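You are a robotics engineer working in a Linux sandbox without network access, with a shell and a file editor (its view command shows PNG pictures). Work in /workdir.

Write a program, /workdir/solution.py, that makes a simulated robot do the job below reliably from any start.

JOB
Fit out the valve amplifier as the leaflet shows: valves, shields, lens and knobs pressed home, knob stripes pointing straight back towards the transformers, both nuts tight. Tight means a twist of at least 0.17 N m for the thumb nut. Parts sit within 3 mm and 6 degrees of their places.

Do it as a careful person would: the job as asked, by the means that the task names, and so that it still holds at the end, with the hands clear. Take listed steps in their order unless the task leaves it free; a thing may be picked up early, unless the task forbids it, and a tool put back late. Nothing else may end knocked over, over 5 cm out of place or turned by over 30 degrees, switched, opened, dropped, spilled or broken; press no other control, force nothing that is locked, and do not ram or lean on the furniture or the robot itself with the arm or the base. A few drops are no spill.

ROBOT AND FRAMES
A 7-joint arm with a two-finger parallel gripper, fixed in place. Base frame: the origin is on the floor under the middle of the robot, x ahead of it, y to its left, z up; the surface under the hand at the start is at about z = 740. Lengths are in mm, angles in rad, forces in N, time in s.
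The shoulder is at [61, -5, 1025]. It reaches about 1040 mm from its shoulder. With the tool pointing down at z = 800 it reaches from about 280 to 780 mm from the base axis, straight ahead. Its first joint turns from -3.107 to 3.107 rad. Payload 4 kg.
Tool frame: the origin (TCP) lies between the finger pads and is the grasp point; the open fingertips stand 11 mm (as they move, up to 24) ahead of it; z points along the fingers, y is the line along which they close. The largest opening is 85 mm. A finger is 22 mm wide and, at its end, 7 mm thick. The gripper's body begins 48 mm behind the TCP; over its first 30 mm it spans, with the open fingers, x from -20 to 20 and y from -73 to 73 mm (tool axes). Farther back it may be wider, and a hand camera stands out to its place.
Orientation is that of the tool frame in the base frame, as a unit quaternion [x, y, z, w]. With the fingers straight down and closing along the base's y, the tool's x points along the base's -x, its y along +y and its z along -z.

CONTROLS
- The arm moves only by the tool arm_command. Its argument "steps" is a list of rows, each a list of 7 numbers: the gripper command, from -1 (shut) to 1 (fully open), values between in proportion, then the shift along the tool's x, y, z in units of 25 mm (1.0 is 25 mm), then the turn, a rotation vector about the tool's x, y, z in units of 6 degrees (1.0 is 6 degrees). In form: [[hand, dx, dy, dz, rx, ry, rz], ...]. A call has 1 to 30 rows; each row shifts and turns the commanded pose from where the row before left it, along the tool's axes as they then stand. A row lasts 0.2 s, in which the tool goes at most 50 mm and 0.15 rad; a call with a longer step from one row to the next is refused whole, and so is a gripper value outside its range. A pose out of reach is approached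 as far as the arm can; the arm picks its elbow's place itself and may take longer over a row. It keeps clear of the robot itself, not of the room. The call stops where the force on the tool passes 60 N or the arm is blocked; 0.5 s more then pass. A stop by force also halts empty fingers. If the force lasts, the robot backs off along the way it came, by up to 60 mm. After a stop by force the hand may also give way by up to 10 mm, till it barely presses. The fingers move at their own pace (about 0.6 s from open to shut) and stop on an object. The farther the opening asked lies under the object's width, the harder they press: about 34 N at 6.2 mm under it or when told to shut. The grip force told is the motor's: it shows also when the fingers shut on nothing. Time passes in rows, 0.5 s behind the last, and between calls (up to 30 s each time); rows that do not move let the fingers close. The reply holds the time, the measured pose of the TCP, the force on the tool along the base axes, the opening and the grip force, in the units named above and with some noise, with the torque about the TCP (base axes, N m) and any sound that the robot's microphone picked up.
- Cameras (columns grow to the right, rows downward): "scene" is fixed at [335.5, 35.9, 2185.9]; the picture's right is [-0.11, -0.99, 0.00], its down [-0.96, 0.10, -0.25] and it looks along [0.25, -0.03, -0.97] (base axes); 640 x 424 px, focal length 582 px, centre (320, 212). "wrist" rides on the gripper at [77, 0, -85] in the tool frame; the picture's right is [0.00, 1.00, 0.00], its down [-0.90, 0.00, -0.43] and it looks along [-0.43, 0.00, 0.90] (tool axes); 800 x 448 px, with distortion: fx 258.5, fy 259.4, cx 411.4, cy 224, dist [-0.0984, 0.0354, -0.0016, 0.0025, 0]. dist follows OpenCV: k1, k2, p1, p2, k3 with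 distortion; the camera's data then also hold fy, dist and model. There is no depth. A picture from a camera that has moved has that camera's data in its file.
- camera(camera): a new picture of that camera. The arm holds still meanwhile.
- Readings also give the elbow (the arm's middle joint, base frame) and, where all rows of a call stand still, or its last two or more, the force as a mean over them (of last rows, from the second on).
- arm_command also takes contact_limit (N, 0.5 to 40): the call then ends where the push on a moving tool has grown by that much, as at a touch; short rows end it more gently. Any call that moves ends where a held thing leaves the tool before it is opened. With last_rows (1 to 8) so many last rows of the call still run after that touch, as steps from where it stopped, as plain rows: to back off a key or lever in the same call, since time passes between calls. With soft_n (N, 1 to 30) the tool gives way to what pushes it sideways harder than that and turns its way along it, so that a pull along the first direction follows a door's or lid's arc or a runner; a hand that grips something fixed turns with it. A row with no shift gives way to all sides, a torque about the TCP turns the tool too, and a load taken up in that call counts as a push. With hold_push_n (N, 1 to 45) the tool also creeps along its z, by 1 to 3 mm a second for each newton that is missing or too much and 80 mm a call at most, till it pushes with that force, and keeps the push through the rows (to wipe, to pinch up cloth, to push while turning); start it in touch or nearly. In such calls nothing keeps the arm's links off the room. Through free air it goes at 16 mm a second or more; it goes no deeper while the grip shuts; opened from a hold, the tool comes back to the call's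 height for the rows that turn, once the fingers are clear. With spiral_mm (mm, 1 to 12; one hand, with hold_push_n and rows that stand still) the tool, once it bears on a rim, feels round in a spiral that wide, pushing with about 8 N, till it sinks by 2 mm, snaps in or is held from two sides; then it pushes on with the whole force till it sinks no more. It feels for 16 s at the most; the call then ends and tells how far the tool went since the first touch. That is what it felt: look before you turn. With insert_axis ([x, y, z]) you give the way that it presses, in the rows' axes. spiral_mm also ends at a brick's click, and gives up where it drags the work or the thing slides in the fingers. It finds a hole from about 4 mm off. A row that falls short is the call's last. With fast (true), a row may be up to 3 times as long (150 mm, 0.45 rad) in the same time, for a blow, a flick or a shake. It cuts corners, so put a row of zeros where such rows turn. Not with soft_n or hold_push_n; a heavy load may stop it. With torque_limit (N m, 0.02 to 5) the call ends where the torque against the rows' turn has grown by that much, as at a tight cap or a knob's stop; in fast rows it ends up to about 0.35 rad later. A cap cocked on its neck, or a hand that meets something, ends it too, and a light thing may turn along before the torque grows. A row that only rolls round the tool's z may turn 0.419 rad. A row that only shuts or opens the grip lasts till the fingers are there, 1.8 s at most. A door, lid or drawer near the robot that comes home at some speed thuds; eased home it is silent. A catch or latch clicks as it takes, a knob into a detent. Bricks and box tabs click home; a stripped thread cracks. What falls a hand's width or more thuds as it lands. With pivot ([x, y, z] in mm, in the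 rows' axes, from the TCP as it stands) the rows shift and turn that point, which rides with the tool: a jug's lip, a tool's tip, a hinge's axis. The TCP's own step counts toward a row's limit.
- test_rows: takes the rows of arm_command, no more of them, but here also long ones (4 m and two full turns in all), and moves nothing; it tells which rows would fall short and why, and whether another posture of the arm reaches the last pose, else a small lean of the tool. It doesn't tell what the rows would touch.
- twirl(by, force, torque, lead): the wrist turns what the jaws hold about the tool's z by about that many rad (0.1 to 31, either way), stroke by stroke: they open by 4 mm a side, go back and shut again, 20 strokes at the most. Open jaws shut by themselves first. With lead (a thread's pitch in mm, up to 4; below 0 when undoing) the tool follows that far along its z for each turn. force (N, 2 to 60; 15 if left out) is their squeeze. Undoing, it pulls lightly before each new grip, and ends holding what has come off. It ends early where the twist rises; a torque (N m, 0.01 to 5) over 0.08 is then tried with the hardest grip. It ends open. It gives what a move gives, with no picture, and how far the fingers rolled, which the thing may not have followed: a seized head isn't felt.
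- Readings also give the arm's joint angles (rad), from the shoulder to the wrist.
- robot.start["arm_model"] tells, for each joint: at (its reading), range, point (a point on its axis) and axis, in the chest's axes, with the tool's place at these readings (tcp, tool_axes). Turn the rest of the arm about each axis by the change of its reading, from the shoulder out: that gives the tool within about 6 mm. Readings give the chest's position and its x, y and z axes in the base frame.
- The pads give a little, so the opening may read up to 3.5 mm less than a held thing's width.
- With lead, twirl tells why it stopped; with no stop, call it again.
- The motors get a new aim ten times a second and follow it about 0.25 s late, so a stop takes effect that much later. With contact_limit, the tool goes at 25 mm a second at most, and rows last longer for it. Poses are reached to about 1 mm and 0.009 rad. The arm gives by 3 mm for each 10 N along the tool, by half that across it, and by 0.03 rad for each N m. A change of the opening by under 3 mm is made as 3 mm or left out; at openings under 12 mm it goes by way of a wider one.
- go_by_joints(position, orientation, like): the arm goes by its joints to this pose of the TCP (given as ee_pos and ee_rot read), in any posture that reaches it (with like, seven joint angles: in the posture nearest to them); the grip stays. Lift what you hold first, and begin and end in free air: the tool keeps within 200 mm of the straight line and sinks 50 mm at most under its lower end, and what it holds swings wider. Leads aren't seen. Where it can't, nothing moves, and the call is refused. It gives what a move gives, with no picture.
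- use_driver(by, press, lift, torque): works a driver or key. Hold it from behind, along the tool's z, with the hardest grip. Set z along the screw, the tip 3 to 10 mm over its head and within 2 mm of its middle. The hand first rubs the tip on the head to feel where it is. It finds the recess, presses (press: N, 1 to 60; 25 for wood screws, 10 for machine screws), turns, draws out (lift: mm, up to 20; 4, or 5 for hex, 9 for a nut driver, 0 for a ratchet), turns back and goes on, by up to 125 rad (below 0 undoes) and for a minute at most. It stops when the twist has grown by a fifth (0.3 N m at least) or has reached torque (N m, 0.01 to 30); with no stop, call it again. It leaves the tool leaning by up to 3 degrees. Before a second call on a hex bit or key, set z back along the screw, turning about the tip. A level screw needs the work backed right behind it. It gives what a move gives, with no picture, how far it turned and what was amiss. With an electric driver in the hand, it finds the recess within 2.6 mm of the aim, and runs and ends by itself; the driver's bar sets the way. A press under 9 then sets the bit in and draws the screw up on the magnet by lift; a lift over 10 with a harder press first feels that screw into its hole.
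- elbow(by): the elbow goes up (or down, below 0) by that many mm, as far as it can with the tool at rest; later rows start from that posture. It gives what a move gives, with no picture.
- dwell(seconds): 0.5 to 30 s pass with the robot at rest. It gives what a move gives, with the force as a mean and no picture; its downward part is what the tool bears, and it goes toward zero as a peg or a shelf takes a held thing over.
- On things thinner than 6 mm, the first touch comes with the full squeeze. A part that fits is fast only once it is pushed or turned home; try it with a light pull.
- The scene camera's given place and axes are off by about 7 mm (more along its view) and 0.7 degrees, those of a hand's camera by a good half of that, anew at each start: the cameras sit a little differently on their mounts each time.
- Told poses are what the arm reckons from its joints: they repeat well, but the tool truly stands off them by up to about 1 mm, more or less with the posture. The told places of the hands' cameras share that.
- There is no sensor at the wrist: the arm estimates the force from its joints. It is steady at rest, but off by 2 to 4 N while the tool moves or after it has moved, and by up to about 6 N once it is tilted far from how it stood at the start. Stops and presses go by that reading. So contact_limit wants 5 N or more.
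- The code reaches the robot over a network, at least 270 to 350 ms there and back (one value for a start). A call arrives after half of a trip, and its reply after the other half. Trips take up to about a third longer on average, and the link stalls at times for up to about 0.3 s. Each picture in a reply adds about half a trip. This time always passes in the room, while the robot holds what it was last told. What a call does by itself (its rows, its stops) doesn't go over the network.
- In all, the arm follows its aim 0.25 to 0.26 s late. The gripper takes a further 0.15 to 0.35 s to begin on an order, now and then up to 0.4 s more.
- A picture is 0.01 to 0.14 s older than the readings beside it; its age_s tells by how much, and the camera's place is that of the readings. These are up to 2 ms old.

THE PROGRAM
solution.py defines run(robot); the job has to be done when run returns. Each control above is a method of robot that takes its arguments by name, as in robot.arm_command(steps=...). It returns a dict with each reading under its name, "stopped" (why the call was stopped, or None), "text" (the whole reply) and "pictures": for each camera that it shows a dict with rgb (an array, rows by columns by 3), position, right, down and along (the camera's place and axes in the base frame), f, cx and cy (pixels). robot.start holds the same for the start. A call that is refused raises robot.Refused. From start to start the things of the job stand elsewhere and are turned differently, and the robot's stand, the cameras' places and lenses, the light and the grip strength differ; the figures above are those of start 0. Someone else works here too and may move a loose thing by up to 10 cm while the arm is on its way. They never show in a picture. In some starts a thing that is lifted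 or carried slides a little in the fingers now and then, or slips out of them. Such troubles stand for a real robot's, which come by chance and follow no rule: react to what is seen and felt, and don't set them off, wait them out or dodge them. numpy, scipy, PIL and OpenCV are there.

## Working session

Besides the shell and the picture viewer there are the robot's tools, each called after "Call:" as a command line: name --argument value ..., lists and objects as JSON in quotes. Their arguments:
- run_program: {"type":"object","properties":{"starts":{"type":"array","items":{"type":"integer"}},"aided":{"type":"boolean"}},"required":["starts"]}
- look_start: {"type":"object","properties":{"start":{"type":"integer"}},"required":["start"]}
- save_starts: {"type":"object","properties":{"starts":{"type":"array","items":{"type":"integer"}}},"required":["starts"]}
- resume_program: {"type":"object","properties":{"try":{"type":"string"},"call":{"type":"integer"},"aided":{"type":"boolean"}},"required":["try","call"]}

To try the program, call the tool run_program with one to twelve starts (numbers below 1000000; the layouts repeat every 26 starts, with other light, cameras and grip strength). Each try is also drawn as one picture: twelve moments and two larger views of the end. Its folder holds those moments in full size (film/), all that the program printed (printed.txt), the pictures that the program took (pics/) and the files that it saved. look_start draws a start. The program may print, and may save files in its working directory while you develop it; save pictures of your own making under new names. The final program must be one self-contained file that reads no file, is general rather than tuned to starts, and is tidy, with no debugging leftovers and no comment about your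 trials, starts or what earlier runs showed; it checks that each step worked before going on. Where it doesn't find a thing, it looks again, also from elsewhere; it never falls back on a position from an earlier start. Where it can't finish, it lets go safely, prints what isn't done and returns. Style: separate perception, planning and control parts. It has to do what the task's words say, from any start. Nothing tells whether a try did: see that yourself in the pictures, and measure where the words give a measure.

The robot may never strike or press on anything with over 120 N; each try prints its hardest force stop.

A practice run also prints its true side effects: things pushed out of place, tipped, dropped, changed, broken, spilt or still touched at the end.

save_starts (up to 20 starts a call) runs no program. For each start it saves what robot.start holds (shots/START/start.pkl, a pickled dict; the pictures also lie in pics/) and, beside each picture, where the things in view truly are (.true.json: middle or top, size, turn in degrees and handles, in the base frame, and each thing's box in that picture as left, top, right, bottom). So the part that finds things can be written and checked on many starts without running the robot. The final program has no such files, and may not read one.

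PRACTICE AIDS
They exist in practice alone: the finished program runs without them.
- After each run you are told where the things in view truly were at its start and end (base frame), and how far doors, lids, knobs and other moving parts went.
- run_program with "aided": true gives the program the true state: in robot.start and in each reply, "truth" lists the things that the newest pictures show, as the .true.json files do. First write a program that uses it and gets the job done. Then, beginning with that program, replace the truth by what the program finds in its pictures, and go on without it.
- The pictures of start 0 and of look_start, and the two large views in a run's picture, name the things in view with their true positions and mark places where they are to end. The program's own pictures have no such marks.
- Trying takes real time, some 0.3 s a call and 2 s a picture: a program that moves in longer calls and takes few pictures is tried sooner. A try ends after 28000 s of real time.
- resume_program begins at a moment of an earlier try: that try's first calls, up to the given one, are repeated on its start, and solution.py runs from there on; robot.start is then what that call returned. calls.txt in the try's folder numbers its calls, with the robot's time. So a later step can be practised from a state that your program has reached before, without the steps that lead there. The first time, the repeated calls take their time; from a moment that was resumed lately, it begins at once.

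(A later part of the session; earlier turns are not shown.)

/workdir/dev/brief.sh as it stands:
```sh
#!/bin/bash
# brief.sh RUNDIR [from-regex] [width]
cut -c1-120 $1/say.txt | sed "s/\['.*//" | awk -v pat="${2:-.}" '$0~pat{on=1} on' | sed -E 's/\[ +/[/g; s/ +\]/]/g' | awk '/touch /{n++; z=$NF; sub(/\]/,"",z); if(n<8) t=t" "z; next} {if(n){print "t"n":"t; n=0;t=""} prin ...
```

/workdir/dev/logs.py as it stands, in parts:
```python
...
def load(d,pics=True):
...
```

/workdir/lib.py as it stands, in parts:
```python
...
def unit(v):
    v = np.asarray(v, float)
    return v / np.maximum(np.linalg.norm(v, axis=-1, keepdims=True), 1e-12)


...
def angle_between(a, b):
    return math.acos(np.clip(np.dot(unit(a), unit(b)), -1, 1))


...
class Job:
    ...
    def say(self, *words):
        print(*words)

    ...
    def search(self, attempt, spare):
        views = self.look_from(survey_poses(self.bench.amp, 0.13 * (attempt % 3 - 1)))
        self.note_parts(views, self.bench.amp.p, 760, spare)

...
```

Call:
run_program --starts '[22,24,100,101,102,103,104,105]' --aided true

```text
start 22: the program ran to its end; ended at 2121 s after 854 calls; force stops 0; side effects: none; picture: runs/039_start22/film.png
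truly, at the start (base frame, mm): valve amplifier middle [675.0, -60.0, 821.0], turned -90.0 degrees; valve guard middle [761.0, -416.0, 757.0], turned -82.0 degrees; small valve middle [532.0, 126.0, 750.0], turned -6.0 degrees; small valve middle [494.0, -87.0, 750.0], turned 159.0 degrees; small valve middle [752.0, 177.0, 750.0], turned 46.0 degrees; output valve middle [524.0, 15.0, 755.0], turned -42.0 degrees; output valve middle [849.0, 393.0, 755.0], turned -150.0 degrees; rectifier valve middle [640.0, 405.0, 758.0], turned -43.0 degrees; valve shield middle [440.0, 135.0, 754.0], turned -35.0 degrees; valve shield middle [731.0, 331.0, 754.0], turned 133.0 degrees; valve shield middle [463.0, 388.0, 754.0], turned 170.0 degrees; amplifier knob middle [461.0, -212.0, 748.0], turned -75.0 degrees; amplifier knob middle [670.0, -379.0, 748.0], turned -136.0 degrees; amplifier knob middle [555.0, -399.0, 748.0], turned -66.0 degrees; amplifier knob middle [536.0, -354.0, 748.0], turned 91.0 degrees; lamp lens middle [627.0, -369.0, 748.0], turned -35.0 degrees
truly, at the end (base frame, mm): valve amplifier middle [675.0, -60.0, 821.0], turned -90.0 degrees; valve guard middle [687.0, -59.0, 889.0], turned -90.0 degrees; small valve middle [633.0, -45.0, 813.0], turned 48.0 degrees; small valve middle [633.0, -105.0, 813.0], turned 119.0 degrees; small valve middle [633.0, 15.0, 813.0], turned 12.0 degrees; output valve middle [688.0, -60.0, 829.0], turned 107.0 degrees; output valve middle [687.0, 2.0, 829.0], turned 167.0 degrees; rectifier valve middle [687.0, -122.0, 831.0], turned 88.0 degrees; valve shield middle [633.0, -105.0, 819.0], turned -148.0 degrees; valve shield middle [633.0, 15.0, 819.0], turned 146.0 degrees; valve shield middle [633.0,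 -45.0, 819.0], turned 147.0 degrees; amplifier knob middle [590.0, -138.0, 803.0], turned -90.0 degrees; amplifier knob middle [590.0, -14.0, 803.0], turned -91.0 degrees; amplifier knob middle [590.0, 48.0, 803.0], turned -90.0 degrees; amplifier knob middle [590.0, -76.0, 803.0], turned -91.0 degrees; lamp lens middle [590.0, -184.0, 802.0], turned -20.0 degrees
All parts are fitted and both nuts are tight.

start 24: the program ran to its end; ended at 2046 s after 851 calls; force stops 0; side effects: none; picture: runs/039_start24/film.png
truly, at the start (base frame, mm): valve amplifier middle [625.0, -260.0, 821.0], turned -90.0 degrees; valve guard middle [708.0, -596.0, 757.0], turned -97.0 degrees; small valve middle [752.0, -44.0, 750.0], turned 131.0 degrees; small valve middle [608.0, -61.0, 750.0], turned -106.0 degrees; small valve middle [497.0, 63.0, 750.0], turned -49.0 degrees; output valve middle [743.0, 24.0, 755.0], turned -103.0 degrees; output valve middle [463.0, 110.0, 755.0], turned -108.0 degrees; rectifier valve middle [409.0, -189.0, 758.0], turned -22.0 degrees; valve shield middle [719.0, 167.0, 754.0], turned -165.0 degrees; valve shield middle [448.0, 67.0, 754.0], turned 81.0 degrees; valve shield middle [436.0, -15.0, 754.0], turned 146.0 degrees; amplifier knob middle [524.0, -454.0, 748.0], turned -22.0 degrees; amplifier knob middle [441.0, -509.0, 748.0], turned -141.0 degrees; amplifier knob middle [637.0, -675.0, 748.0], turned -141.0 degrees; amplifier knob middle [513.0, -546.0, 748.0], turned -43.0 degrees; lamp lens middle [481.0, -698.0, 748.0], turned 152.0 degrees
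truly, at the end (base frame, mm): valve amplifier middle [625.0, -260.0, 821.0], turned -90.0 degrees; valve guard middle [638.0, -259.0, 889.0], turned -90.0 degrees; small valve middle [583.0, -185.0, 813.0], turned 1.0 degrees; small valve middle [582.0, -245.0, 813.0], turned 60.0 degrees; small valve middle [583.0, -305.0, 813.0], turned -149.0 degrees; output valve middle [637.0, -198.0, 829.0], turned 80.0 degrees; output valve middle [637.0, -260.0, 829.0], turned 78.0 degrees; rectifier valve middle [637.0, -322.0, 831.0], turned 103.0 degrees; valve shield middle [583.0, -185.0, 819.0], turned 123.0 degrees; valve shield middle [583.0, -245.0, 819.0], turned -165.0 degrees; valve shield middle [583.0, -305.0, 819.0], turned -155.0 degrees; amplifier knob middle [540.0, -276.0, 803.0], turned -92.0 degrees; amplifier knob middle [540.0, -338.0, 803.0], turned -91.0 degrees; amplifier knob middle [540.0, -152.0, 803.0], turned -90.0 degrees; amplifier knob middle [540.0, -214.0, 803.0], turned -91.0 degrees; lamp lens middle [540.0, -384.0, 802.0], turned -159.0 degrees
All parts are fitted and both nuts are tight.

start 100: the program ran to its end; ended at 2684 s after 1377 calls; force stops 0; side effects: none; picture: runs/039_start100/film.png
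truly, at the start (base frame, mm): valve amplifier middle [675.0, -60.0, 821.0], turned -90.0 degrees; valve guard middle [761.0, -416.0, 757.0], turned -82.0 degrees; small valve middle [532.0, 126.0, 750.0], turned -6.0 degrees; small valve middle [494.0, -87.0, 750.0], turned 159.0 degrees; small valve middle [752.0, 177.0, 750.0], turned 46.0 degrees; output valve middle [524.0, 15.0, 755.0], turned -42.0 degrees; output valve middle [849.0, 393.0, 755.0], turned -150.0 degrees; rectifier valve middle [640.0, 405.0, 758.0], turned -43.0 degrees; valve shield middle [440.0, 135.0, 754.0], turned -35.0 degrees; valve shield middle [731.0, 331.0, 754.0], turned 133.0 degrees; valve shield middle [463.0, 388.0, 754.0], turned 170.0 degrees; amplifier knob middle [461.0, -212.0, 748.0], turned -75.0 degrees; amplifier knob middle [670.0, -379.0, 748.0], turned -136.0 degrees; amplifier knob middle [555.0, -399.0, 748.0], turned -66.0 degrees; amplifier knob middle [536.0, -354.0, 748.0], turned 91.0 degrees; lamp lens middle [627.0, -369.0, 748.0], turned -35.0 degrees
truly, at the end (base frame, mm): valve amplifier middle [675.0, -60.0, 821.0], turned -90.0 degrees; valve guard middle [687.0, -60.0, 889.0], turned -90.0 degrees; small valve middle [632.0, -44.0, 813.0], turned 78.0 degrees; small valve middle [632.0, -105.0, 813.0], turned 150.0 degrees; small valve middle [633.0, 16.0, 813.0], turned 48.0 degrees; output valve middle [687.0, -60.0, 829.0], turned 109.0 degrees; output valve middle [687.0, 2.0, 829.0], turned -178.0 degrees; rectifier valve middle [687.0, -121.0, 831.0], turned 98.0 degrees; valve shield middle [633.0, -105.0, 819.0], turned -136.0 degrees; valve shield middle [633.0, 15.0, 819.0], turned 135.0 degrees; valve shield middle [633.0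, -45.0, 819.0], turned 147.0 degrees; amplifier knob middle [590.0, -138.0, 803.0], turned -90.0 degrees; amplifier knob middle [590.0, -14.0, 803.0], turned -90.0 degrees; amplifier knob middle [590.0, 48.0, 803.0], turned -90.0 degrees; amplifier knob middle [590.0, -76.0, 803.0], turned -89.0 degrees; lamp lens middle [590.0, -184.0, 802.0], turned -20.0 degrees
All parts are fitted and both nuts are tight.

start 101: the program ran to its end; ended at 1975 s after 830 calls; force stops 0; side effects: none; picture: runs/039_start101/film.png
truly, at the start (base frame, mm): valve amplifier middle [704.0, 5.0, 821.0], turned 6.0 degrees; valve guard middle [777.0, -268.0, 757.0], turned -113.0 degrees; small valve middle [740.0, 247.0, 772.0], turned 132.0 degrees; small valve middle [875.0, 224.0, 750.0], turned 49.0 degrees; small valve middle [637.0, 232.0, 750.0], turned 164.0 degrees; output valve middle [766.0, 451.0, 755.0], turned 91.0 degrees; output valve middle [796.0, 225.0, 755.0], turned -164.0 degrees; rectifier valve middle [592.0, 450.0, 758.0], turned 140.0 degrees; valve shield middle [533.0, 316.0, 754.0], turned 177.0 degrees; valve shield middle [882.0, 288.0, 754.0], turned -31.0 degrees; valve shield middle [836.0, 353.0, 754.0], turned 5.0 degrees; amplifier knob middle [670.0, -231.0, 748.0], turned -85.0 degrees; amplifier knob middle [674.0, -182.0, 748.0], turned -132.0 degrees; amplifier knob middle [553.0, -292.0, 748.0], turned -52.0 degrees; amplifier knob middle [669.0, -495.0, 748.0], turned -56.0 degrees; lamp lens middle [639.0, -398.0, 748.0], turned -86.0 degrees
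truly, at the end (base frame, mm): valve amplifier middle [704.0, 5.0, 821.0], turned 6.0 degrees; valve guard middle [704.0, 16.0, 889.0], turned 6.0 degrees; output valve middle [703.0, 16.0, 829.0], turned 173.0 degrees; rectifier valve middle [765.0, 24.0, 831.0], turned -88.0 degrees; valve shield middle [753.0, -32.0, 819.0], turned -118.0 degrees; valve shield middle [634.0, -45.0, 819.0], turned -111.0 degrees; valve shield middle [694.0, -38.0, 819.0], turned -62.0 degrees; amplifier knob middle [668.0, -84.0, 803.0], turned 7.0 degrees; amplifier knob middle [729.0, -77.0, 803.0], turned 5.0 degrees; amplifier knob middle [791.0, -71.0, 803.0], turned 5.0 degrees; amplifier knob middle [606.0, -91.0, 803.0], turned 7.0 degrees; lamp lens middle [837.0, -66.0, 802.0], turned -64.0 degrees; thumb nut middle [591.0, 5.0, 899.0], turned -86.0 degrees; thumb nut middle [814.0, 29.0, 899.0], turned -82.0 degrees; leaflet middle [1026.0, -15.0, 983.0], turned -89.0 degrees; guard rest middle [777.0, -268.0, 747.0], turned -113.0 degrees
All parts are fitted and both nuts are tight.

start 102: the program ran to its end; ended at 2179 s after 932 calls; force stops 0; side effects: none; picture: runs/039_start102/film.png
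truly, at the start (base frame, mm): valve amplifier middle [625.0, -260.0, 821.0], turned -90.0 degrees; valve guard middle [708.0, -596.0, 757.0], turned -97.0 degrees; small valve middle [752.0, -44.0, 750.0], turned 131.0 degrees; small valve middle [608.0, -61.0, 750.0], turned -106.0 degrees; small valve middle [497.0, 63.0, 750.0], turned -49.0 degrees; output valve middle [743.0, 24.0, 755.0], turned -103.0 degrees; output valve middle [463.0, 110.0, 755.0], turned -108.0 degrees; rectifier valve middle [409.0, -189.0, 758.0], turned -22.0 degrees; valve shield middle [719.0, 167.0, 754.0], turned -165.0 degrees; valve shield middle [448.0, 67.0, 754.0], turned 81.0 degrees; valve shield middle [436.0, -15.0, 754.0], turned 146.0 degrees; amplifier knob middle [524.0, -454.0, 748.0], turned -22.0 degrees; amplifier knob middle [441.0, -509.0, 748.0], turned -141.0 degrees; amplifier knob middle [637.0, -675.0, 748.0], turned -141.0 degrees; amplifier knob middle [513.0, -546.0, 748.0], turned -43.0 degrees; lamp lens middle [481.0, -698.0, 748.0], turned 152.0 degrees
truly, at the end (base frame, mm): valve amplifier middle [625.0, -260.0, 821.0], turned -90.0 degrees; valve guard middle [637.0, -259.0, 889.0], turned -90.0 degrees; small valve middle [583.0, -185.0, 813.0], turned -29.0 degrees; small valve middle [583.0, -245.0, 813.0], turned 76.0 degrees; small valve middle [584.0, -305.0, 813.0], turned 153.0 degrees; output valve middle [637.0, -198.0, 829.0], turned 76.0 degrees; output valve middle [637.0, -260.0, 829.0], turned 93.0 degrees; rectifier valve middle [637.0, -322.0, 831.0], turned 90.0 degrees; valve shield middle [583.0, -185.0, 819.0], turned 121.0 degrees; valve shield middle [583.0, -305.0, 819.0], turned -167.0 degrees; valve shield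 middle [583.0, -245.0, 819.0], turned 178.0 degrees; amplifier knob middle [540.0, -276.0, 803.0], turned -88.0 degrees; amplifier knob middle [540.0, -338.0, 803.0], turned -90.0 degrees; amplifier knob middle [540.0, -152.0, 803.0], turned -90.0 degrees; amplifier knob middle [540.0, -214.0, 803.0], turned -90.0 degrees; lamp lens middle [540.0, -384.0, 802.0], turned -162.0 degrees
All parts are fitted and both nuts are tight.

start 103: the program ran to its end; ended at 1967 s after 892 calls; force stops 0; side effects: none; picture: runs/039_start103/film.png
truly, at the start (base frame, mm): valve amplifier middle [526.0, -32.0, 821.0], turned 10.0 degrees; valve guard middle [652.0, -347.0, 757.0], turned -79.0 degrees; small valve middle [683.0, 150.0, 750.0], turned 164.0 degrees; small valve middle [445.0, 277.0, 750.0], turned -58.0 degrees; small valve middle [680.0, 210.0, 750.0], turned 6.0 degrees; output valve middle [590.0, 415.0, 755.0], turned -118.0 degrees; output valve middle [481.0, 236.0, 755.0], turned -109.0 degrees; rectifier valve middle [919.0, 271.0, 758.0], turned -85.0 degrees; valve shield middle [763.0, 176.0, 754.0], turned -180.0 degrees; valve shield middle [773.0, 406.0, 754.0], turned 64.0 degrees; valve shield middle [747.0, 239.0, 754.0], turned 39.0 degrees; amplifier knob middle [556.0, -212.0, 748.0], turned -42.0 degrees; amplifier knob middle [441.0, -221.0, 748.0], turned 80.0 degrees; amplifier knob middle [538.0, -409.0, 748.0], turned 162.0 degrees; amplifier knob middle [578.0, -507.0, 748.0], turned 131.0 degrees; lamp lens middle [643.0, -557.0, 748.0], turned -46.0 degrees
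truly, at the end (base frame, mm): valve amplifier middle [526.0, -32.0, 821.0], turned 10.0 degrees; valve guard middle [523.0, -21.0, 889.0], turned 10.0 degrees; output valve middle [463.0, -31.0, 829.0], turned -168.0 degrees; output valve middle [524.0, -20.0, 829.0], turned -168.0 degrees; rectifier valve middle [585.0, -9.0, 831.0], turned -170.0 degrees; valve shield middle [518.0, -76.0, 819.0], turned -96.0 degrees; amplifier knob middle [556.0, -113.0, 803.0], turned 10.0 degrees; amplifier knob middle [617.0, -102.0, 803.0], turned 9.0 degrees; amplifier knob middle [495.0, -123.0, 803.0], turned 10.0 degrees; amplifier knob middle [434.0, -134.0, 803.0], turned 10.0 degrees; lamp lens middle [663.0, -95.0, 802.0], turned 24.0 degrees; thumb nut middle [414.0, -39.0, 899.0], turned -136.0 degrees; thumb nut middle [634.0, -1.0, 899.0], turned 98.0 degrees; leaflet middle [923.0, -73.0, 983.0], turned -89.0 degrees; guard rest middle [652.0, -347.0, 747.0], turned -79.0 degrees; valve rack middle [610.0, 237.0, 749.0], turned -90.0 degrees
All parts are fitted and both nuts are tight.

start 104: the program ran to its end; ended at 2096 s after 912 calls; force stops 0; side effects: none; picture: runs/039_start104/film.png
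truly, at the start (base frame, mm): valve amplifier middle [737.0, -1.0, 821.0], turned -96.0 degrees; valve guard middle [751.0, -320.0, 757.0], turned -96.0 degrees; small valve middle [708.0, 435.0, 750.0], turned -129.0 degrees; small valve middle [538.0, 308.0, 750.0], turned 1.0 degrees; small valve middle [836.0, 214.0, 750.0], turned -26.0 degrees; output valve middle [857.0, 304.0, 755.0], turned 104.0 degrees; output valve middle [515.0, 201.0, 755.0], turned 75.0 degrees; rectifier valve middle [552.0, 123.0, 758.0], turned -41.0 degrees; valve shield middle [767.0, 369.0, 754.0], turned 29.0 degrees; valve shield middle [965.0, 306.0, 754.0], turned 34.0 degrees; valve shield middle [535.0, 13.0, 754.0], turned -174.0 degrees; amplifier knob middle [688.0, -269.0, 748.0], turned -102.0 degrees; amplifier knob middle [594.0, -250.0, 748.0], turned -140.0 degrees; amplifier knob middle [544.0, -243.0, 748.0], turned -112.0 degrees; amplifier knob middle [680.0, -461.0, 748.0], turned 164.0 degrees; lamp lens middle [593.0, -364.0, 748.0], turned -134.0 degrees
truly, at the end (base frame, mm): valve amplifier middle [737.0, -1.0, 821.0], turned -96.0 degrees; valve guard middle [749.0, -2.0, 889.0], turned -96.0 degrees; small valve middle [697.0, 19.0, 813.0], turned 146.0 degrees; small valve middle [690.0, -41.0, 813.0], turned -128.0 degrees; output valve middle [748.0, -2.0, 829.0], turned 100.0 degrees; output valve middle [755.0, 60.0, 829.0], turned 71.0 degrees; rectifier valve middle [742.0, -64.0, 831.0], turned 8.0 degrees; valve shield middle [697.0, 19.0, 819.0], turned 159.0 degrees; valve shield middle [690.0, -41.0, 819.0], turned -124.0 degrees; valve shield middle [703.0, 78.0, 819.0], turned 118.0 degrees; amplifier knob middle [651.0, -7.0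, 803.0], turned -96.0 degrees; amplifier knob middle [657.0, 54.0, 803.0], turned -96.0 degrees; amplifier knob middle [664.0, 116.0, 803.0], turned -97.0 degrees; amplifier knob middle [644.0, -69.0, 803.0], turned -96.0 degrees; lamp lens middle [639.0, -115.0, 802.0], turned -125.0 degrees; thumb nut middle [761.0, 109.0, 899.0], turned -31.0 degrees
All parts are fitted and both nuts are tight.

start 105: the program ran to its end; ended at 1724 s after 682 calls; force stops 0; side effects: none; picture: runs/039_start105/film.png
truly, at the start (base frame, mm): valve amplifier middle [725.0, -60.0, 821.0], turned -90.0 degrees; valve guard middle [815.0, -392.0, 757.0], turned -88.0 degrees; small valve middle [854.0, 192.0, 750.0], turned -43.0 degrees; small valve middle [553.0, 13.0, 750.0], turned 120.0 degrees; small valve middle [579.0, -78.0, 750.0], turned 155.0 degrees; output valve middle [772.0, 175.0, 755.0], turned -17.0 degrees; output valve middle [524.0, 366.0, 755.0], turned -174.0 degrees; rectifier valve middle [522.0, 128.0, 758.0], turned 174.0 degrees; valve shield middle [494.0, 245.0, 754.0], turned 81.0 degrees; valve shield middle [804.0, 348.0, 754.0], turned 145.0 degrees; valve shield middle [619.0, 390.0, 754.0], turned -30.0 degrees; amplifier knob middle [570.0, -279.0, 748.0], turned -70.0 degrees; amplifier knob middle [729.0, -341.0, 748.0], turned 6.0 degrees; amplifier knob middle [674.0, -428.0, 748.0], turned 56.0 degrees; amplifier knob middle [628.0, -352.0, 748.0], turned 15.0 degrees; lamp lens middle [581.0, -391.0, 748.0], turned 55.0 degrees
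truly, at the end (base frame, mm): valve amplifier middle [725.0, -60.0, 821.0], turned -90.0 degrees; valve guard middle [737.0, -59.0, 889.0], turned -90.0 degrees; small valve middle [683.0, -105.0, 813.0], turned 126.0 degrees; output valve middle [737.0, 2.0, 829.0], turned 152.0 degrees; output valve middle [737.0, -60.0, 829.0], turned 107.0 degrees; rectifier valve middle [737.0, -122.0, 831.0], turned 89.0 degrees; valve shield middle [683.0, -105.0, 819.0], turned -131.0 degrees; valve shield middle [683.0, 15.0, 819.0], turned 139.0 degrees; valve shield middle [683.0, -45.0, 819.0], turned 174.0 degrees; amplifier knob middle [640.0, -138.0, 803.0], turned -91.0 degrees; amplifier knob middle [640.0, -14.0, 803.0], turned -88.0 degrees; amplifier knob middle [640.0, 48.0, 803.0], turned -89.0 degrees; amplifier knob middle [640.0, -76.0, 803.0], turned -90.0 degrees; lamp lens middle [640.0, -184.0, 802.0], turned 70.0 degrees; thumb nut middle [737.0, -172.0, 899.0], turned 28.0 degrees; thumb nut middle [737.0, 52.0, 899.0], turned 123.0 degrees
All parts are fitted and both nuts are tight.
```

```bash
cd /workdir; cat tmp/odd.py; python tmp/odd.py runs/039_start* | cut -c1-330
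```

```text
import sys,re,subprocess
for d in sys.argv[1:]:
    out=subprocess.run(['dev/brief.sh',d,'.','2000'],capture_output=True,text=True).stdout.splitlines()
    print('==',d)
    for l in out:
        l=re.sub(r'twirl \[[^\]]*\] ','w',l); l=re.sub(r';?\d+ stripe ','/',l); l=re.sub(r'\d+ spiral \[\S+ \S+ (\S+)\] (.)\w+',r'S\1\2',l)
        l=re.sub(r't1: ','',l)
        n=l.count('F;')+l.count('F/'); m=re.search(r'seen (\S+) (\S+)',l)
        odd=any(k in l for k in('lost','touched','shove','search','no route','refused')) or n>(2 if 'knob' in l or 'nut' in l or 'guard' in l else 1) or (m and (float(m[1])<.5 or float(m[2])>8)) or ('gap' not in l)
        if odd: print(l[:330])
== runs/039_start100
122 rectifier valve (62, 12) fit [639. 402.] 0 6.7;seen 0.80 0.9 0 None;gap 0.2;135 refused [0.7 0.6 0.2 1.3 -0.4 0.8 0.6] [-0.2 0.4 0.2 2. -2.1 0.4 -0.9];11.3;p11.4F;11.6;p11.3F;11.3;p11.1F;11.;p11.1F;11.6;p11.4F;10.8;p10.5F;11.1;p11.2F;11.2;p11.F;11.5;p11.6F;10.4;p10.3F;10.6;p10.4F;10.;p-14.6F;laid [0.4 -1.1 16.7]
258 rectifier valve (62, 12) fit [385. -507.] 0 6.3;seen 0.79 1.3 2 None;gap 0.2;12.1;p12.F;12.3;p12.5F;12.3;p11.6F;11.8;p12.2F;11.6;p11.4F;12.;p11.7F;11.3;p11.3F;12.1;p12.1F;12.;p12.F;11.9;p12.F;11.8;p11.8F;12.1;p12.1F;laid [0.1 -0.6 -0.8]
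380 rectifier valve (62, 12) fit [395. -456.] 0 6.3;seen 0.80 1.2 2 None;gap 0.2;11.;p11.F;11.5;p11.1F;11.;p11.F;11.;p11.2F;11.2;p10.7F;10.8;p10.8F;11.;p11.1F;11.4;p11.4F;11.1;p11.1F;10.5;p10.8F;10.6;p10.6F;11.4;p11.F;laid [0.6 0.2 -1.2]
505 rectifier valve (62, 12) fit [409. -334.] 0 6.7;seen 0.78 1.6 2 None;gap -0.4;10.6;p10.3F;10.5;p10.5F;10.2;p10.2F;10.2;p10.4F;10.4;p10.3F;10.2;p10.2F;10.3;p10.2F;10.5;p10.7F;10.5;p10.8F;9.8;p9.6F;10.;p10.F;10.5;p10.6F;laid [-0.2 0.7 -1.1]
626 rectifier valve (62, 12) fit [408. -337.] 0 7.1;seen 0.78 0.7 0 None;gap -0.1;9.7;p9.7F;9.5;p9.4F;9.6;p9.9F;10.2;p9.6F;9.5;p9.5F;9.3;p9.6F;9.4;p9.5F;8.9;p9.8F;9.1;p9.3F;9.9;p9.8F;9.2;p8.5F;8.5;p8.2F;laid [0.3 0.1 0.3]
750 rectifier valve (62, 12) fit [424. 20.] 0 7.6;seen 0.80 1.7 2 None;gap -0.1;9.6;p9.5F;9.6;p9.7F;10.1;p0.9T
914 valve shield (45, -42) fit [438. 136.] 0 4.0;seen 0.81 0.3 1 None;gap 0.0;11.5;p11.4F;11.3;p11.2F;11.2;p-0.8T
959 valve shield (-15, -42) fit [463. 386.] 0 5.2;seen 0.83 2.6 1 None;gap 0.0;10.7;p10.6F;10.4;p10.4F;10.8;p10.7F;10.5;p10.6F;10.6;p10.5F;10.6;p10.4F;10.3;p10.3F;10.6;p10.6F;10.2;p9.9F;10.;p-1.8T
1051 valve shield (-75, -42) fit [731. 329.] 0 5.0;seen 0.80 2.5 4 None;gap 0.0;1064 refused [0.7 1. 0.1 0.5 0.5 1.5 -1.6] [0.5 0.6 -0. 1.7 1.2 1.1 0.9];11.2;p10.9F;11.1;p11.F;0.5;p-1.6T

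== runs/039_start101
57 output valve (0, 12) fit [494. -405.] 0 4.1;seen 0.78 1.7 3 None;gap 0.2;71 refused [-1.2 1. -0.1 0.8 -0.7 1.7 2.] [-0.3 1. -0.2 0.5 -0.5 1.8 -1.3];10.8;p2.3T
87 output valve (-62, 12) shove [794. 223.] 0 0;seen 0.74 1.9 1 None;99 shoved [0.6 -0.1 6.8]
184 small valve (45, -42) fit [741. 248.] 0 2.5;seen 0.64 6.3 0 None;gap -0.5;3.3;p3.4F;-1.1;p-4.2F;laid [0.3 0.4 -1.2]
318 small valve (-75, -42) shove [640. 231.] 0 0;seen 0.77 0.9 8 None;330 shoved [1.1 1.3 7.6]
424 valve shield (-15, -42) fit [503. 343.] 0 3.6;seen 0.84 0.8 2 None;gap -0.5;11.8;p12.1F;12.;p12.F;11.7;p11.4F;11.7;p11.7F;11.6;p11.5F;11.7;p11.7F;11.5;p11.3F;11.9;p11.8F;11.7;p11.8F;11.8;p11.9F;11.8;p0.1T
525 valve shield (-75, -42) fit [881. 288.] 0 4.8;seen 0.87 0.5 179 None;531 plan lost

== runs/039_start102
98 rectifier valve (62, 12) fit [411. -190.] 0 6.0;seen 0.80 1.0 0 None;gap 0.4;11.;p11.1F;11.;p10.8F;8.;p-0.5T
143 small valve (45, -42) shove [498. 61.] 0 0;seen 0.72 1.4 1 None;154 shoved [0.2 -1.8 -1.3]
190 small valve (-15, -42) shove [608. -61.] 0 0;seen 0.54 2.6 178 None;203 shoved [-0.2 0.1 7.]
213 small valve (-15, -42) shove [607. -65.] 0 0;seen 0.76 2.1 3 None;223 shoved [-0.4 -0.9 0.]
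233 small valve (-15, -42) fit [500. -58.] 0 7.7;seen 0.77 0.2 1 None;gap 0.0;246 refused [0.7 0.6 1.4 2. 1.4 -0.5 -2.2] [0.1 0.6 0.9 2. 0.4 0.1 -1.7];6.;p-1.9T
263 small valve (-75, -42) shove [754. -44.] 0 0;seen 0.72 1.1 1 None;277 shoved [-1.1 -0.1 1.2]
287 small valve (-75, -42) shove [803. -17.] 0 0;seen 0.69 3.0 3 None;297 shoved [-1.7 -0.1 -0.6]
352 valve shield (45, -42) fit [437. -16.] 0 6.9;seen 0.74 0.8 2 None;gap -0.4;9.2;p9.F;9.1;p8.6F;9.4;p8.6F;8.9;p8.8F;8.5;p8.6F;8.9;p8.7F;8.7;p8.4F;8.6;p8.4F;8.5;p8.2F;8.7;p8.6F;8.4;p8.7F;8.4;p8.5F;8.5;p8.4F;8.6;p8.4F;8.6;p8.3F;8.8;p8.7F;8.4;p8.5F;8.5;p8.2F;8.3;p8.1F;8.6;p8.7F;8.8;p8.4F;8.6;p8.7F;8.6;p8.7F;8.6;p8.5F;8.6;p8.5F;la
566 valve shield (45, -42) fit [442. 65.] 0 4.7;seen 0.64 11.4 2 None;gap -1.1;1.7;p-16.8T

== runs/039_start103
99 rectifier valve (62, 12) fit [920. 271.] 0 5.3;seen 0.77 0.6 0 None;gap 0.4;11.7;p11.6F;11.8;p11.7F;10.3;p0.6T
171 small valve (-15, -42) shove [684. 149.] 0 0;seen 0.62 0.6 1 None;184 shoved [-0.2 -0.1 8.]
220 small valve (-75, -42) shove [679. 209.] 0 0;seen 0.57 4.9 3 None;233 shoved [0.1 -0.8 7.4]
267 valve shield (45, -42) fit [765. 176.] 0 4.3;seen 0.72 2.6 5 None;gap -0.1;11.4;p11.4F;11.5;p11.3F;1.;p-0.3T
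330 valve shield (-15, -42) fit [397. 418.] 0 4.1;seen 0.82 3.0 1 None;gap -0.4;10.9;p10.8F;10.9;p10.9F;10.9;p10.6F;10.8;p10.6F;11.;p10.7F;10.8;p10.9F;11.1;p10.6F;10.8;p10.8F;10.7;p10.5F;10.8;p10.9F;10.7;p10.8F;10.7;p10.8F;10.9;p10.6F;10.6;p10.5F;10.7;p10.6F;10.7;p10.6F;10.7;p10.7F;10.4;p10.7F;10.6;p10.5F;10.4;p10.1F;10.2;p10.3F
524 valve shield (-15, -42) fit [398. -451.] 0 3.6;seen 0.81 0.2 1 None;gap -1.4;10.8;p10.6F;10.5;p10.6F;10.6;p10.5F;10.3;p10.3F;10.6;p10.6F;10.6;p10.5F;-0.3;p-1.4T
602 valve shield (-75, -42) fit [397. 418.] 0 4.2;seen 0.84 3.9 0 None;gap -0.8;12.;p11.4F;11.5;p11.6F;11.5;p-0.6T

== runs/039_start104
121 rectifier valve (62, 12) fit [551. 122.] 0 7.1;seen 0.79 0.6 2 None;gap 0.3;13.;p12.8F;13.2;p13.F;12.7;p12.7F;13.1;p13.4F;13.;p12.7F;12.6;p13.F;12.5;p12.9F;13.3;p13.F;13.2;p13.1F;12.5;p12.7F;12.4;p12.3F;12.2;p11.8F;laid [-0.6 0.7 0.1]
250 rectifier valve (62, 12) fit [497. 150.] 0 7.2;seen 0.76 1.2 1 None;gap 0.3;11.;p10.9F;10.9;p10.8F;10.8;p11.F;11.;p10.9F;11.2;p10.8F;11.1;p10.8F;11.;p11.1F;10.6;p10.5F;10.7;p10.7F;11.2;p11.3F;11.4;p11.F;10.;p10.3F;laid [-0.2 0. -1.9]
462 small valve (45, -42) shove [835. 213.] 0 0;seen 0.77 1.0 1 None;475 shoved [-1.1 0.5 1.6]
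485 small valve (45, -42) fit [793. 256.] 0 5.3;seen 0.81 1.0 1 None;gap 0.0;497 refused [0.2 1. -0.1 0.5 -0.2 1.4 0.9] [-0.4 0.5 0. 2. -2. 0.9 -0.6];6.1;p-0.1T
560 valve shield (-15, -42) fit [486. 220.] 0 4.6;seen 0.76 1.5 1 None;gap -1.2;10.9;p10.6F;10.8;p10.8F;0.;p-1.1T

== runs/039_start105
293 valve shield (45, -42) fit [493. 244.] 0 3.7;seen 0.83 0.5 1 None;gap -0.1;10.3;p10.3F;10.2;p10.F;10.1;p10.1F;10.2;p10.1F;10.1;p10.1F;10.2;p10.3F;10.2;p-2.1T
367 valve shield (-15, -42) fit [617. 388.] 0 7.4;seen 0.82 2.1 1 None;gap -0.8;380 refused [0.4 1. -0.1 0.5 -0.3 1.8 2.1] [0.1 0.7 0. 1.3 -1.4 1.3 0.9];1.1;p-0.4T
396 valve shield (-75, -42) fit [804. 346.] 0 5.0;seen 0.84 0.7 3 None;gap -0.1;411 refused [0.8 1.1 0.1 0.5 0.8 1.3 -1.4] [0.3 0.6 0. 1.5 0.7 0.9 1.6];0.5;p-1.T

== runs/039_start22
90 output valve (-62, 12) shove [848. 391.] 0 0;seen 0.78 4.6 0 None;100 shoved [-0.6 -1.5 -0.6]
158 rectifier valve (62, 12) fit [641. 403.] 0 6.7;seen 0.78 0.4 0 None;gap 0.4;171 refused [0.7 0.6 0.2 1.3 -0.4 0.8 0.6] [-0.2 0.4 0.2 2. -2.1 0.4 -0.9];9.6;p0.4T
309 valve shield (45, -42) fit [438. 134.] 0 4.1;seen 0.80 1.2 3 None;gap -0.1;11.2;p11.6F;11.6;p11.2F;0.7;p-0.6T
379 valve shield (-75, -42) fit [732. 330.] 0 5.1;seen 0.82 0.7 4 None;gap -0.1;391 refused [0.8 1. 0.2 0.5 0.5 1.5 -1.4] [0.5 0.5 -0. 1.8 1.2 0.9 1.1];10.7;p10.4F;10.5;p10.4F;-0.1;p-1.6T
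488 thumb nut (-112, 12) fit [542. -454.] 0 3.1;seen 0.87 0.9 0 [0.87 0.74 0.01];gap -0.2;500 lost 0.0 [542. -455. 926.]
572 knob (78, -85) fit [461. -212.] 0 2.6;seen 0.87 0.8 0 [0.87 0.81 -0.63];gap 0.5;584 lost 0.0 [459. -213. 968.]
628 knob (78, -85) fit [415. -320.] 0 3.0;seen 0.88 2.6 180 [0.88 0.55 1.66]
680 knob search

== runs/039_start24
98 rectifier valve (62, 12) fit [409. -191.] 0 6.0;seen 0.81 0.3 0 None;gap 0.2;11.;p10.7F;11.3;p11.2F;10.6;p10.9F;10.9;p10.9F;11.1;p10.9F;10.7;p10.6F;10.7;p10.7F;11.1;p11.F;10.9;p11.2F;10.1;p10.3F;10.2;p10.3F;10.7;p10.F;laid [0.4 0.5 -1.7]
248 small valve (45, -42) shove [498. 61.] 0 0;seen 0.74 1.4 5 None;260 shoved [-1.5 -1.3 0.3]
295 small valve (-15, -42) shove [607. -61.] 0 0;seen 0.64 0.5 6 None;306 shoved [-0.4 0.5 -1.1]
332 small valve (-15, -42) fit [355. -381.] 0 5.3;seen 0.84 3.3 179 None;338 plan lost
367 small valve (-75, -42) shove [753. -45.] 0 0;seen 0.74 1.8 0 None;379 shoved [-1. -0.7 -0.8]
468 valve shield (-15, -42) fit [441. 57.] 0 5.6;seen 0.79 0.6 1 None;gap -1.3;9.4;p9.5F;9.2;p9.2F;9.5;p9.8F;9.1;p9.9F;9.4;p9.2F;9.6;p9.3F;9.;p8.7F;9.3;p9.3F;9.3;p9.1F;9.4;p9.2F;9.2;p-2.9T
```

```bash
cd /workdir && export OMP_NUM_THREADS=1 && cat > tmp/h1.py <<'EOF'
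import sys,re,glob; sys.path.insert(0,'.')
from dev.data import *
name=sys.argv[1]
for d in sorted(glob.glob('runs/03[02369]_start*')):
    lines=open(d+'/say.txt').read().splitlines(); L={n:r for n,_,a,r in load(d,False)}
    blocks=[]; cur=None
    for l in lines:
        if re.match(r'\d+ [a-z]',l):
            cur=[l] if re.match(rf'\d+ {name} .* fit',l) else None
            if cur: blocks.append(cur)
        elif cur is not None: cur.append(l)
    for b in blocks:
        t=[l for l in b if ' touch [' in l]
        if not t: continue
        n=int(t[0].split()[0]); R=Rotation.from_quat(L[n]['ee_rot']).as_matrix()
        fw=unit(R[:,2]*[1,1,0]); ac=np.cross(Z,fw)
        offs=[np.array(list(map(float,re.search(r'\[(.*?)\]',l)[1].split()))) for l in t]
        ok='True' in ''.join(b)
        print(d[5:],len(t),'ok' if ok else 'FAIL','tilt %.0f'%math.degrees(angle_between(R[:,2],-Z)),'cam','up' if R[2,0]>0 else 'dn','roll %.0f'%math.degrees(math.asin(R[2,1])),'h0 %.1f'%offs[0][2],'found at fw %.1f ac %.1f h %.1f'%(offs[-1]@fw,offs[-1]@ac,offs[-1][2]) if ok else '', [l.split()[2] for l in b if ' gap ' in l])
EOF
python tmp/h1.py "rectifier valve"
```

```text
030_start0 32 FAIL tilt 48 cam dn roll -0 h0 10.6  ['0.0']
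030_start0 1 ok tilt 25 cam dn roll -0 h0 8.8 found at fw 0.2 ac 0.1 h 8.8 ['0.2']
030_start1 1 ok tilt 48 cam dn roll -0 h0 8.2 found at fw 0.7 ac -0.9 h 8.2 ['0.4']
030_start10 1 ok tilt 48 cam dn roll -0 h0 10.5 found at fw -0.2 ac 0.8 h 10.5 ['0.4']
030_start2 1 ok tilt 48 cam dn roll 0 h0 8.6 found at fw 0.5 ac -0.6 h 8.6 ['-0.4']
030_start23 1 ok tilt 40 cam dn roll -1 h0 9.0 found at fw 0.6 ac -0.6 h 9.0 ['0.4']
030_start5 1 ok tilt 63 cam dn roll -0 h0 8.7 found at fw 0.3 ac -1.0 h 8.7 ['-0.1']
030_start7 1 ok tilt 48 cam dn roll 0 h0 8.7 found at fw 0.2 ac -0.3 h 8.7 ['0.3']
030_start8 1 ok tilt 40 cam dn roll 0 h0 9.8 found at fw 0.6 ac -0.4 h 9.8 ['-0.5']
032_start1 1 ok tilt 48 cam dn roll -0 h0 9.1 found at fw 1.1 ac 0.5 h 9.1 ['0.4']
032_start11 1 ok tilt 48 cam dn roll -0 h0 9.0 found at fw 0.8 ac -0.0 h 9.0 ['0.2']
032_start12 1 ok tilt 48 cam dn roll 0 h0 8.5 found at fw 0.2 ac 0.1 h 8.5 ['0.4']
032_start13 1 ok tilt 48 cam dn roll -0 h0 10.2 found at fw -0.0 ac 0.4 h 10.2 ['0.4']
032_start3 1 ok tilt 48 cam dn roll 0 h0 6.1 found at fw 1.0 ac -0.8 h 6.1 ['0.2']
032_start4 1 ok tilt 48 cam dn roll 0 h0 9.7 found at fw 0.9 ac -0.3 h 9.7 ['0.3']
032_start6 1 ok tilt 25 cam dn roll 0 h0 11.6 found at fw -0.3 ac -0.4 h 11.6 ['0.3']
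032_start9 1 ok tilt 48 cam dn roll 0 h0 10.4 found at fw 0.2 ac 1.2 h 10.4 ['0.3']
033_start14 1 ok tilt 55 cam dn roll -0 h0 8.7 found at fw 0.5 ac 0.0 h 8.7 ['-0.1']
033_start15 2 ok tilt 48 cam dn roll -0 h0 9.9 found at fw -1.6 ac -0.1 h 7.2 ['-0.6']
033_start16 1 ok tilt 63 cam dn roll -0 h0 5.9 found at fw 0.4 ac -0.6 h 5.9 ['-0.1']
033_start17 1 ok tilt 69 cam dn roll 0 h0 5.3 found at fw 0.3 ac -0.4 h 5.3 ['-0.1']
033_start18 1 FAIL tilt 47 cam dn roll -0 h0 -8.1  ['-0.1']
033_start18 6 ok tilt 25 cam dn roll 0 h0 11.0 found at fw 0.7 ac -1.9 h 10.3 ['0.3']
033_start19 1 ok tilt 40 cam dn roll -0 h0 6.4 found at fw 0.2 ac -0.1 h 6.4 ['0.4']
033_start21 1 ok tilt 48 cam dn roll -0 h0 10.5 found at fw 0.4 ac -0.1 h 10.5 ['-0.4']
033_start3 11 FAIL tilt 48 cam dn roll -0 h0 10.6  ['0.2']
033_start3 1 ok tilt 25 cam dn roll -0 h0 10.2 found at fw -0.3 ac -0.5 h 10.2 ['0.2']
036_start16 1 ok tilt 63 cam dn roll -0 h0 9.1 found at fw 0.4 ac -0.7 h 9.1 ['-0.1']
036_start18 1 ok tilt 63 cam dn roll 0 h0 9.7 found at fw -0.3 ac -1.1 h 9.7 ['-0.1']
036_start20 3 ok tilt 25 cam dn roll 0 h0 11.5 found at fw 1.9 ac 0.4 h 11.2 ['0.2']
036_start21 1 ok tilt 47 cam dn roll -0 h0 9.8 found at fw -0.1 ac -0.2 h 9.8 ['-0.2']
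036_start22 1 ok tilt 55 cam dn roll 0 h0 11.1 found at fw -0.0 ac 0.1 h 11.1 ['0.4']
036_start24 1 ok tilt 48 cam dn roll -0 h0 11.7 found at fw -0.3 ac -1.1 h 11.7 ['0.2']
036_start25 1 ok tilt 47 cam dn roll -0 h0 8.0 found at fw -0.4 ac -0.4 h 8.0 ['0.3']
036_start49 1 ok tilt 40 cam dn roll 0 h0 9.8 found at fw -0.1 ac 0.1 h 9.8 ['-0.5']
039_start100 12 FAIL tilt 55 cam dn roll -0 h0 11.3  ['0.2']
039_start100 12 FAIL tilt 25 cam dn roll -0 h0 12.1  ['0.2']
039_start100 12 FAIL tilt 25 cam dn roll 0 h0 11.0  ['0.2']
039_start100 12 FAIL tilt 25 cam dn roll -0 h0 10.6  ['-0.4']
039_start100 12 FAIL tilt 48 cam up roll -0 h0 9.7  ['-0.1']
039_start100 3 ok tilt 26 cam dn roll 0 h0 9.6 found at fw 2.7 ac 0.5 h 10.1 ['-0.1']
039_start101 1 ok tilt 40 cam dn roll -0 h0 10.1 found at fw 0.2 ac -0.6 h 10.1 ['0.3']
039_start102 3 ok tilt 47 cam dn roll 0 h0 11.0 found at fw 2.4 ac -0.8 h 8.0 ['0.4']
039_start103 3 ok tilt 47 cam dn roll -0 h0 11.7 found at fw 2.1 ac 0.2 h 10.3 ['0.4']
039_start104 12 FAIL tilt 48 cam dn roll -0 h0 13.0  ['0.3']
039_start104 12 FAIL tilt 47 cam up roll -0 h0 11.0  ['0.3']
039_start104 1 ok tilt 33 cam dn roll 0 h0 9.1 found at fw 0.2 ac 0.4 h 9.1 ['0.3']
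039_start105 1 ok tilt 48 cam dn roll -0 h0 7.6 found at fw 0.7 ac 0.1 h 7.6 ['0.4']
039_start22 1 ok tilt 55 cam dn roll -0 h0 9.6 found at fw -0.1 ac -0.7 h 9.6 ['0.4']
039_start24 12 FAIL tilt 48 cam dn roll 0 h0 11.0  ['0.2']
039_start24 1 ok tilt 55 cam up roll -0 h0 8.7 found at fw 0.6 ac 0.6 h 8.7 ['-0.9']
```

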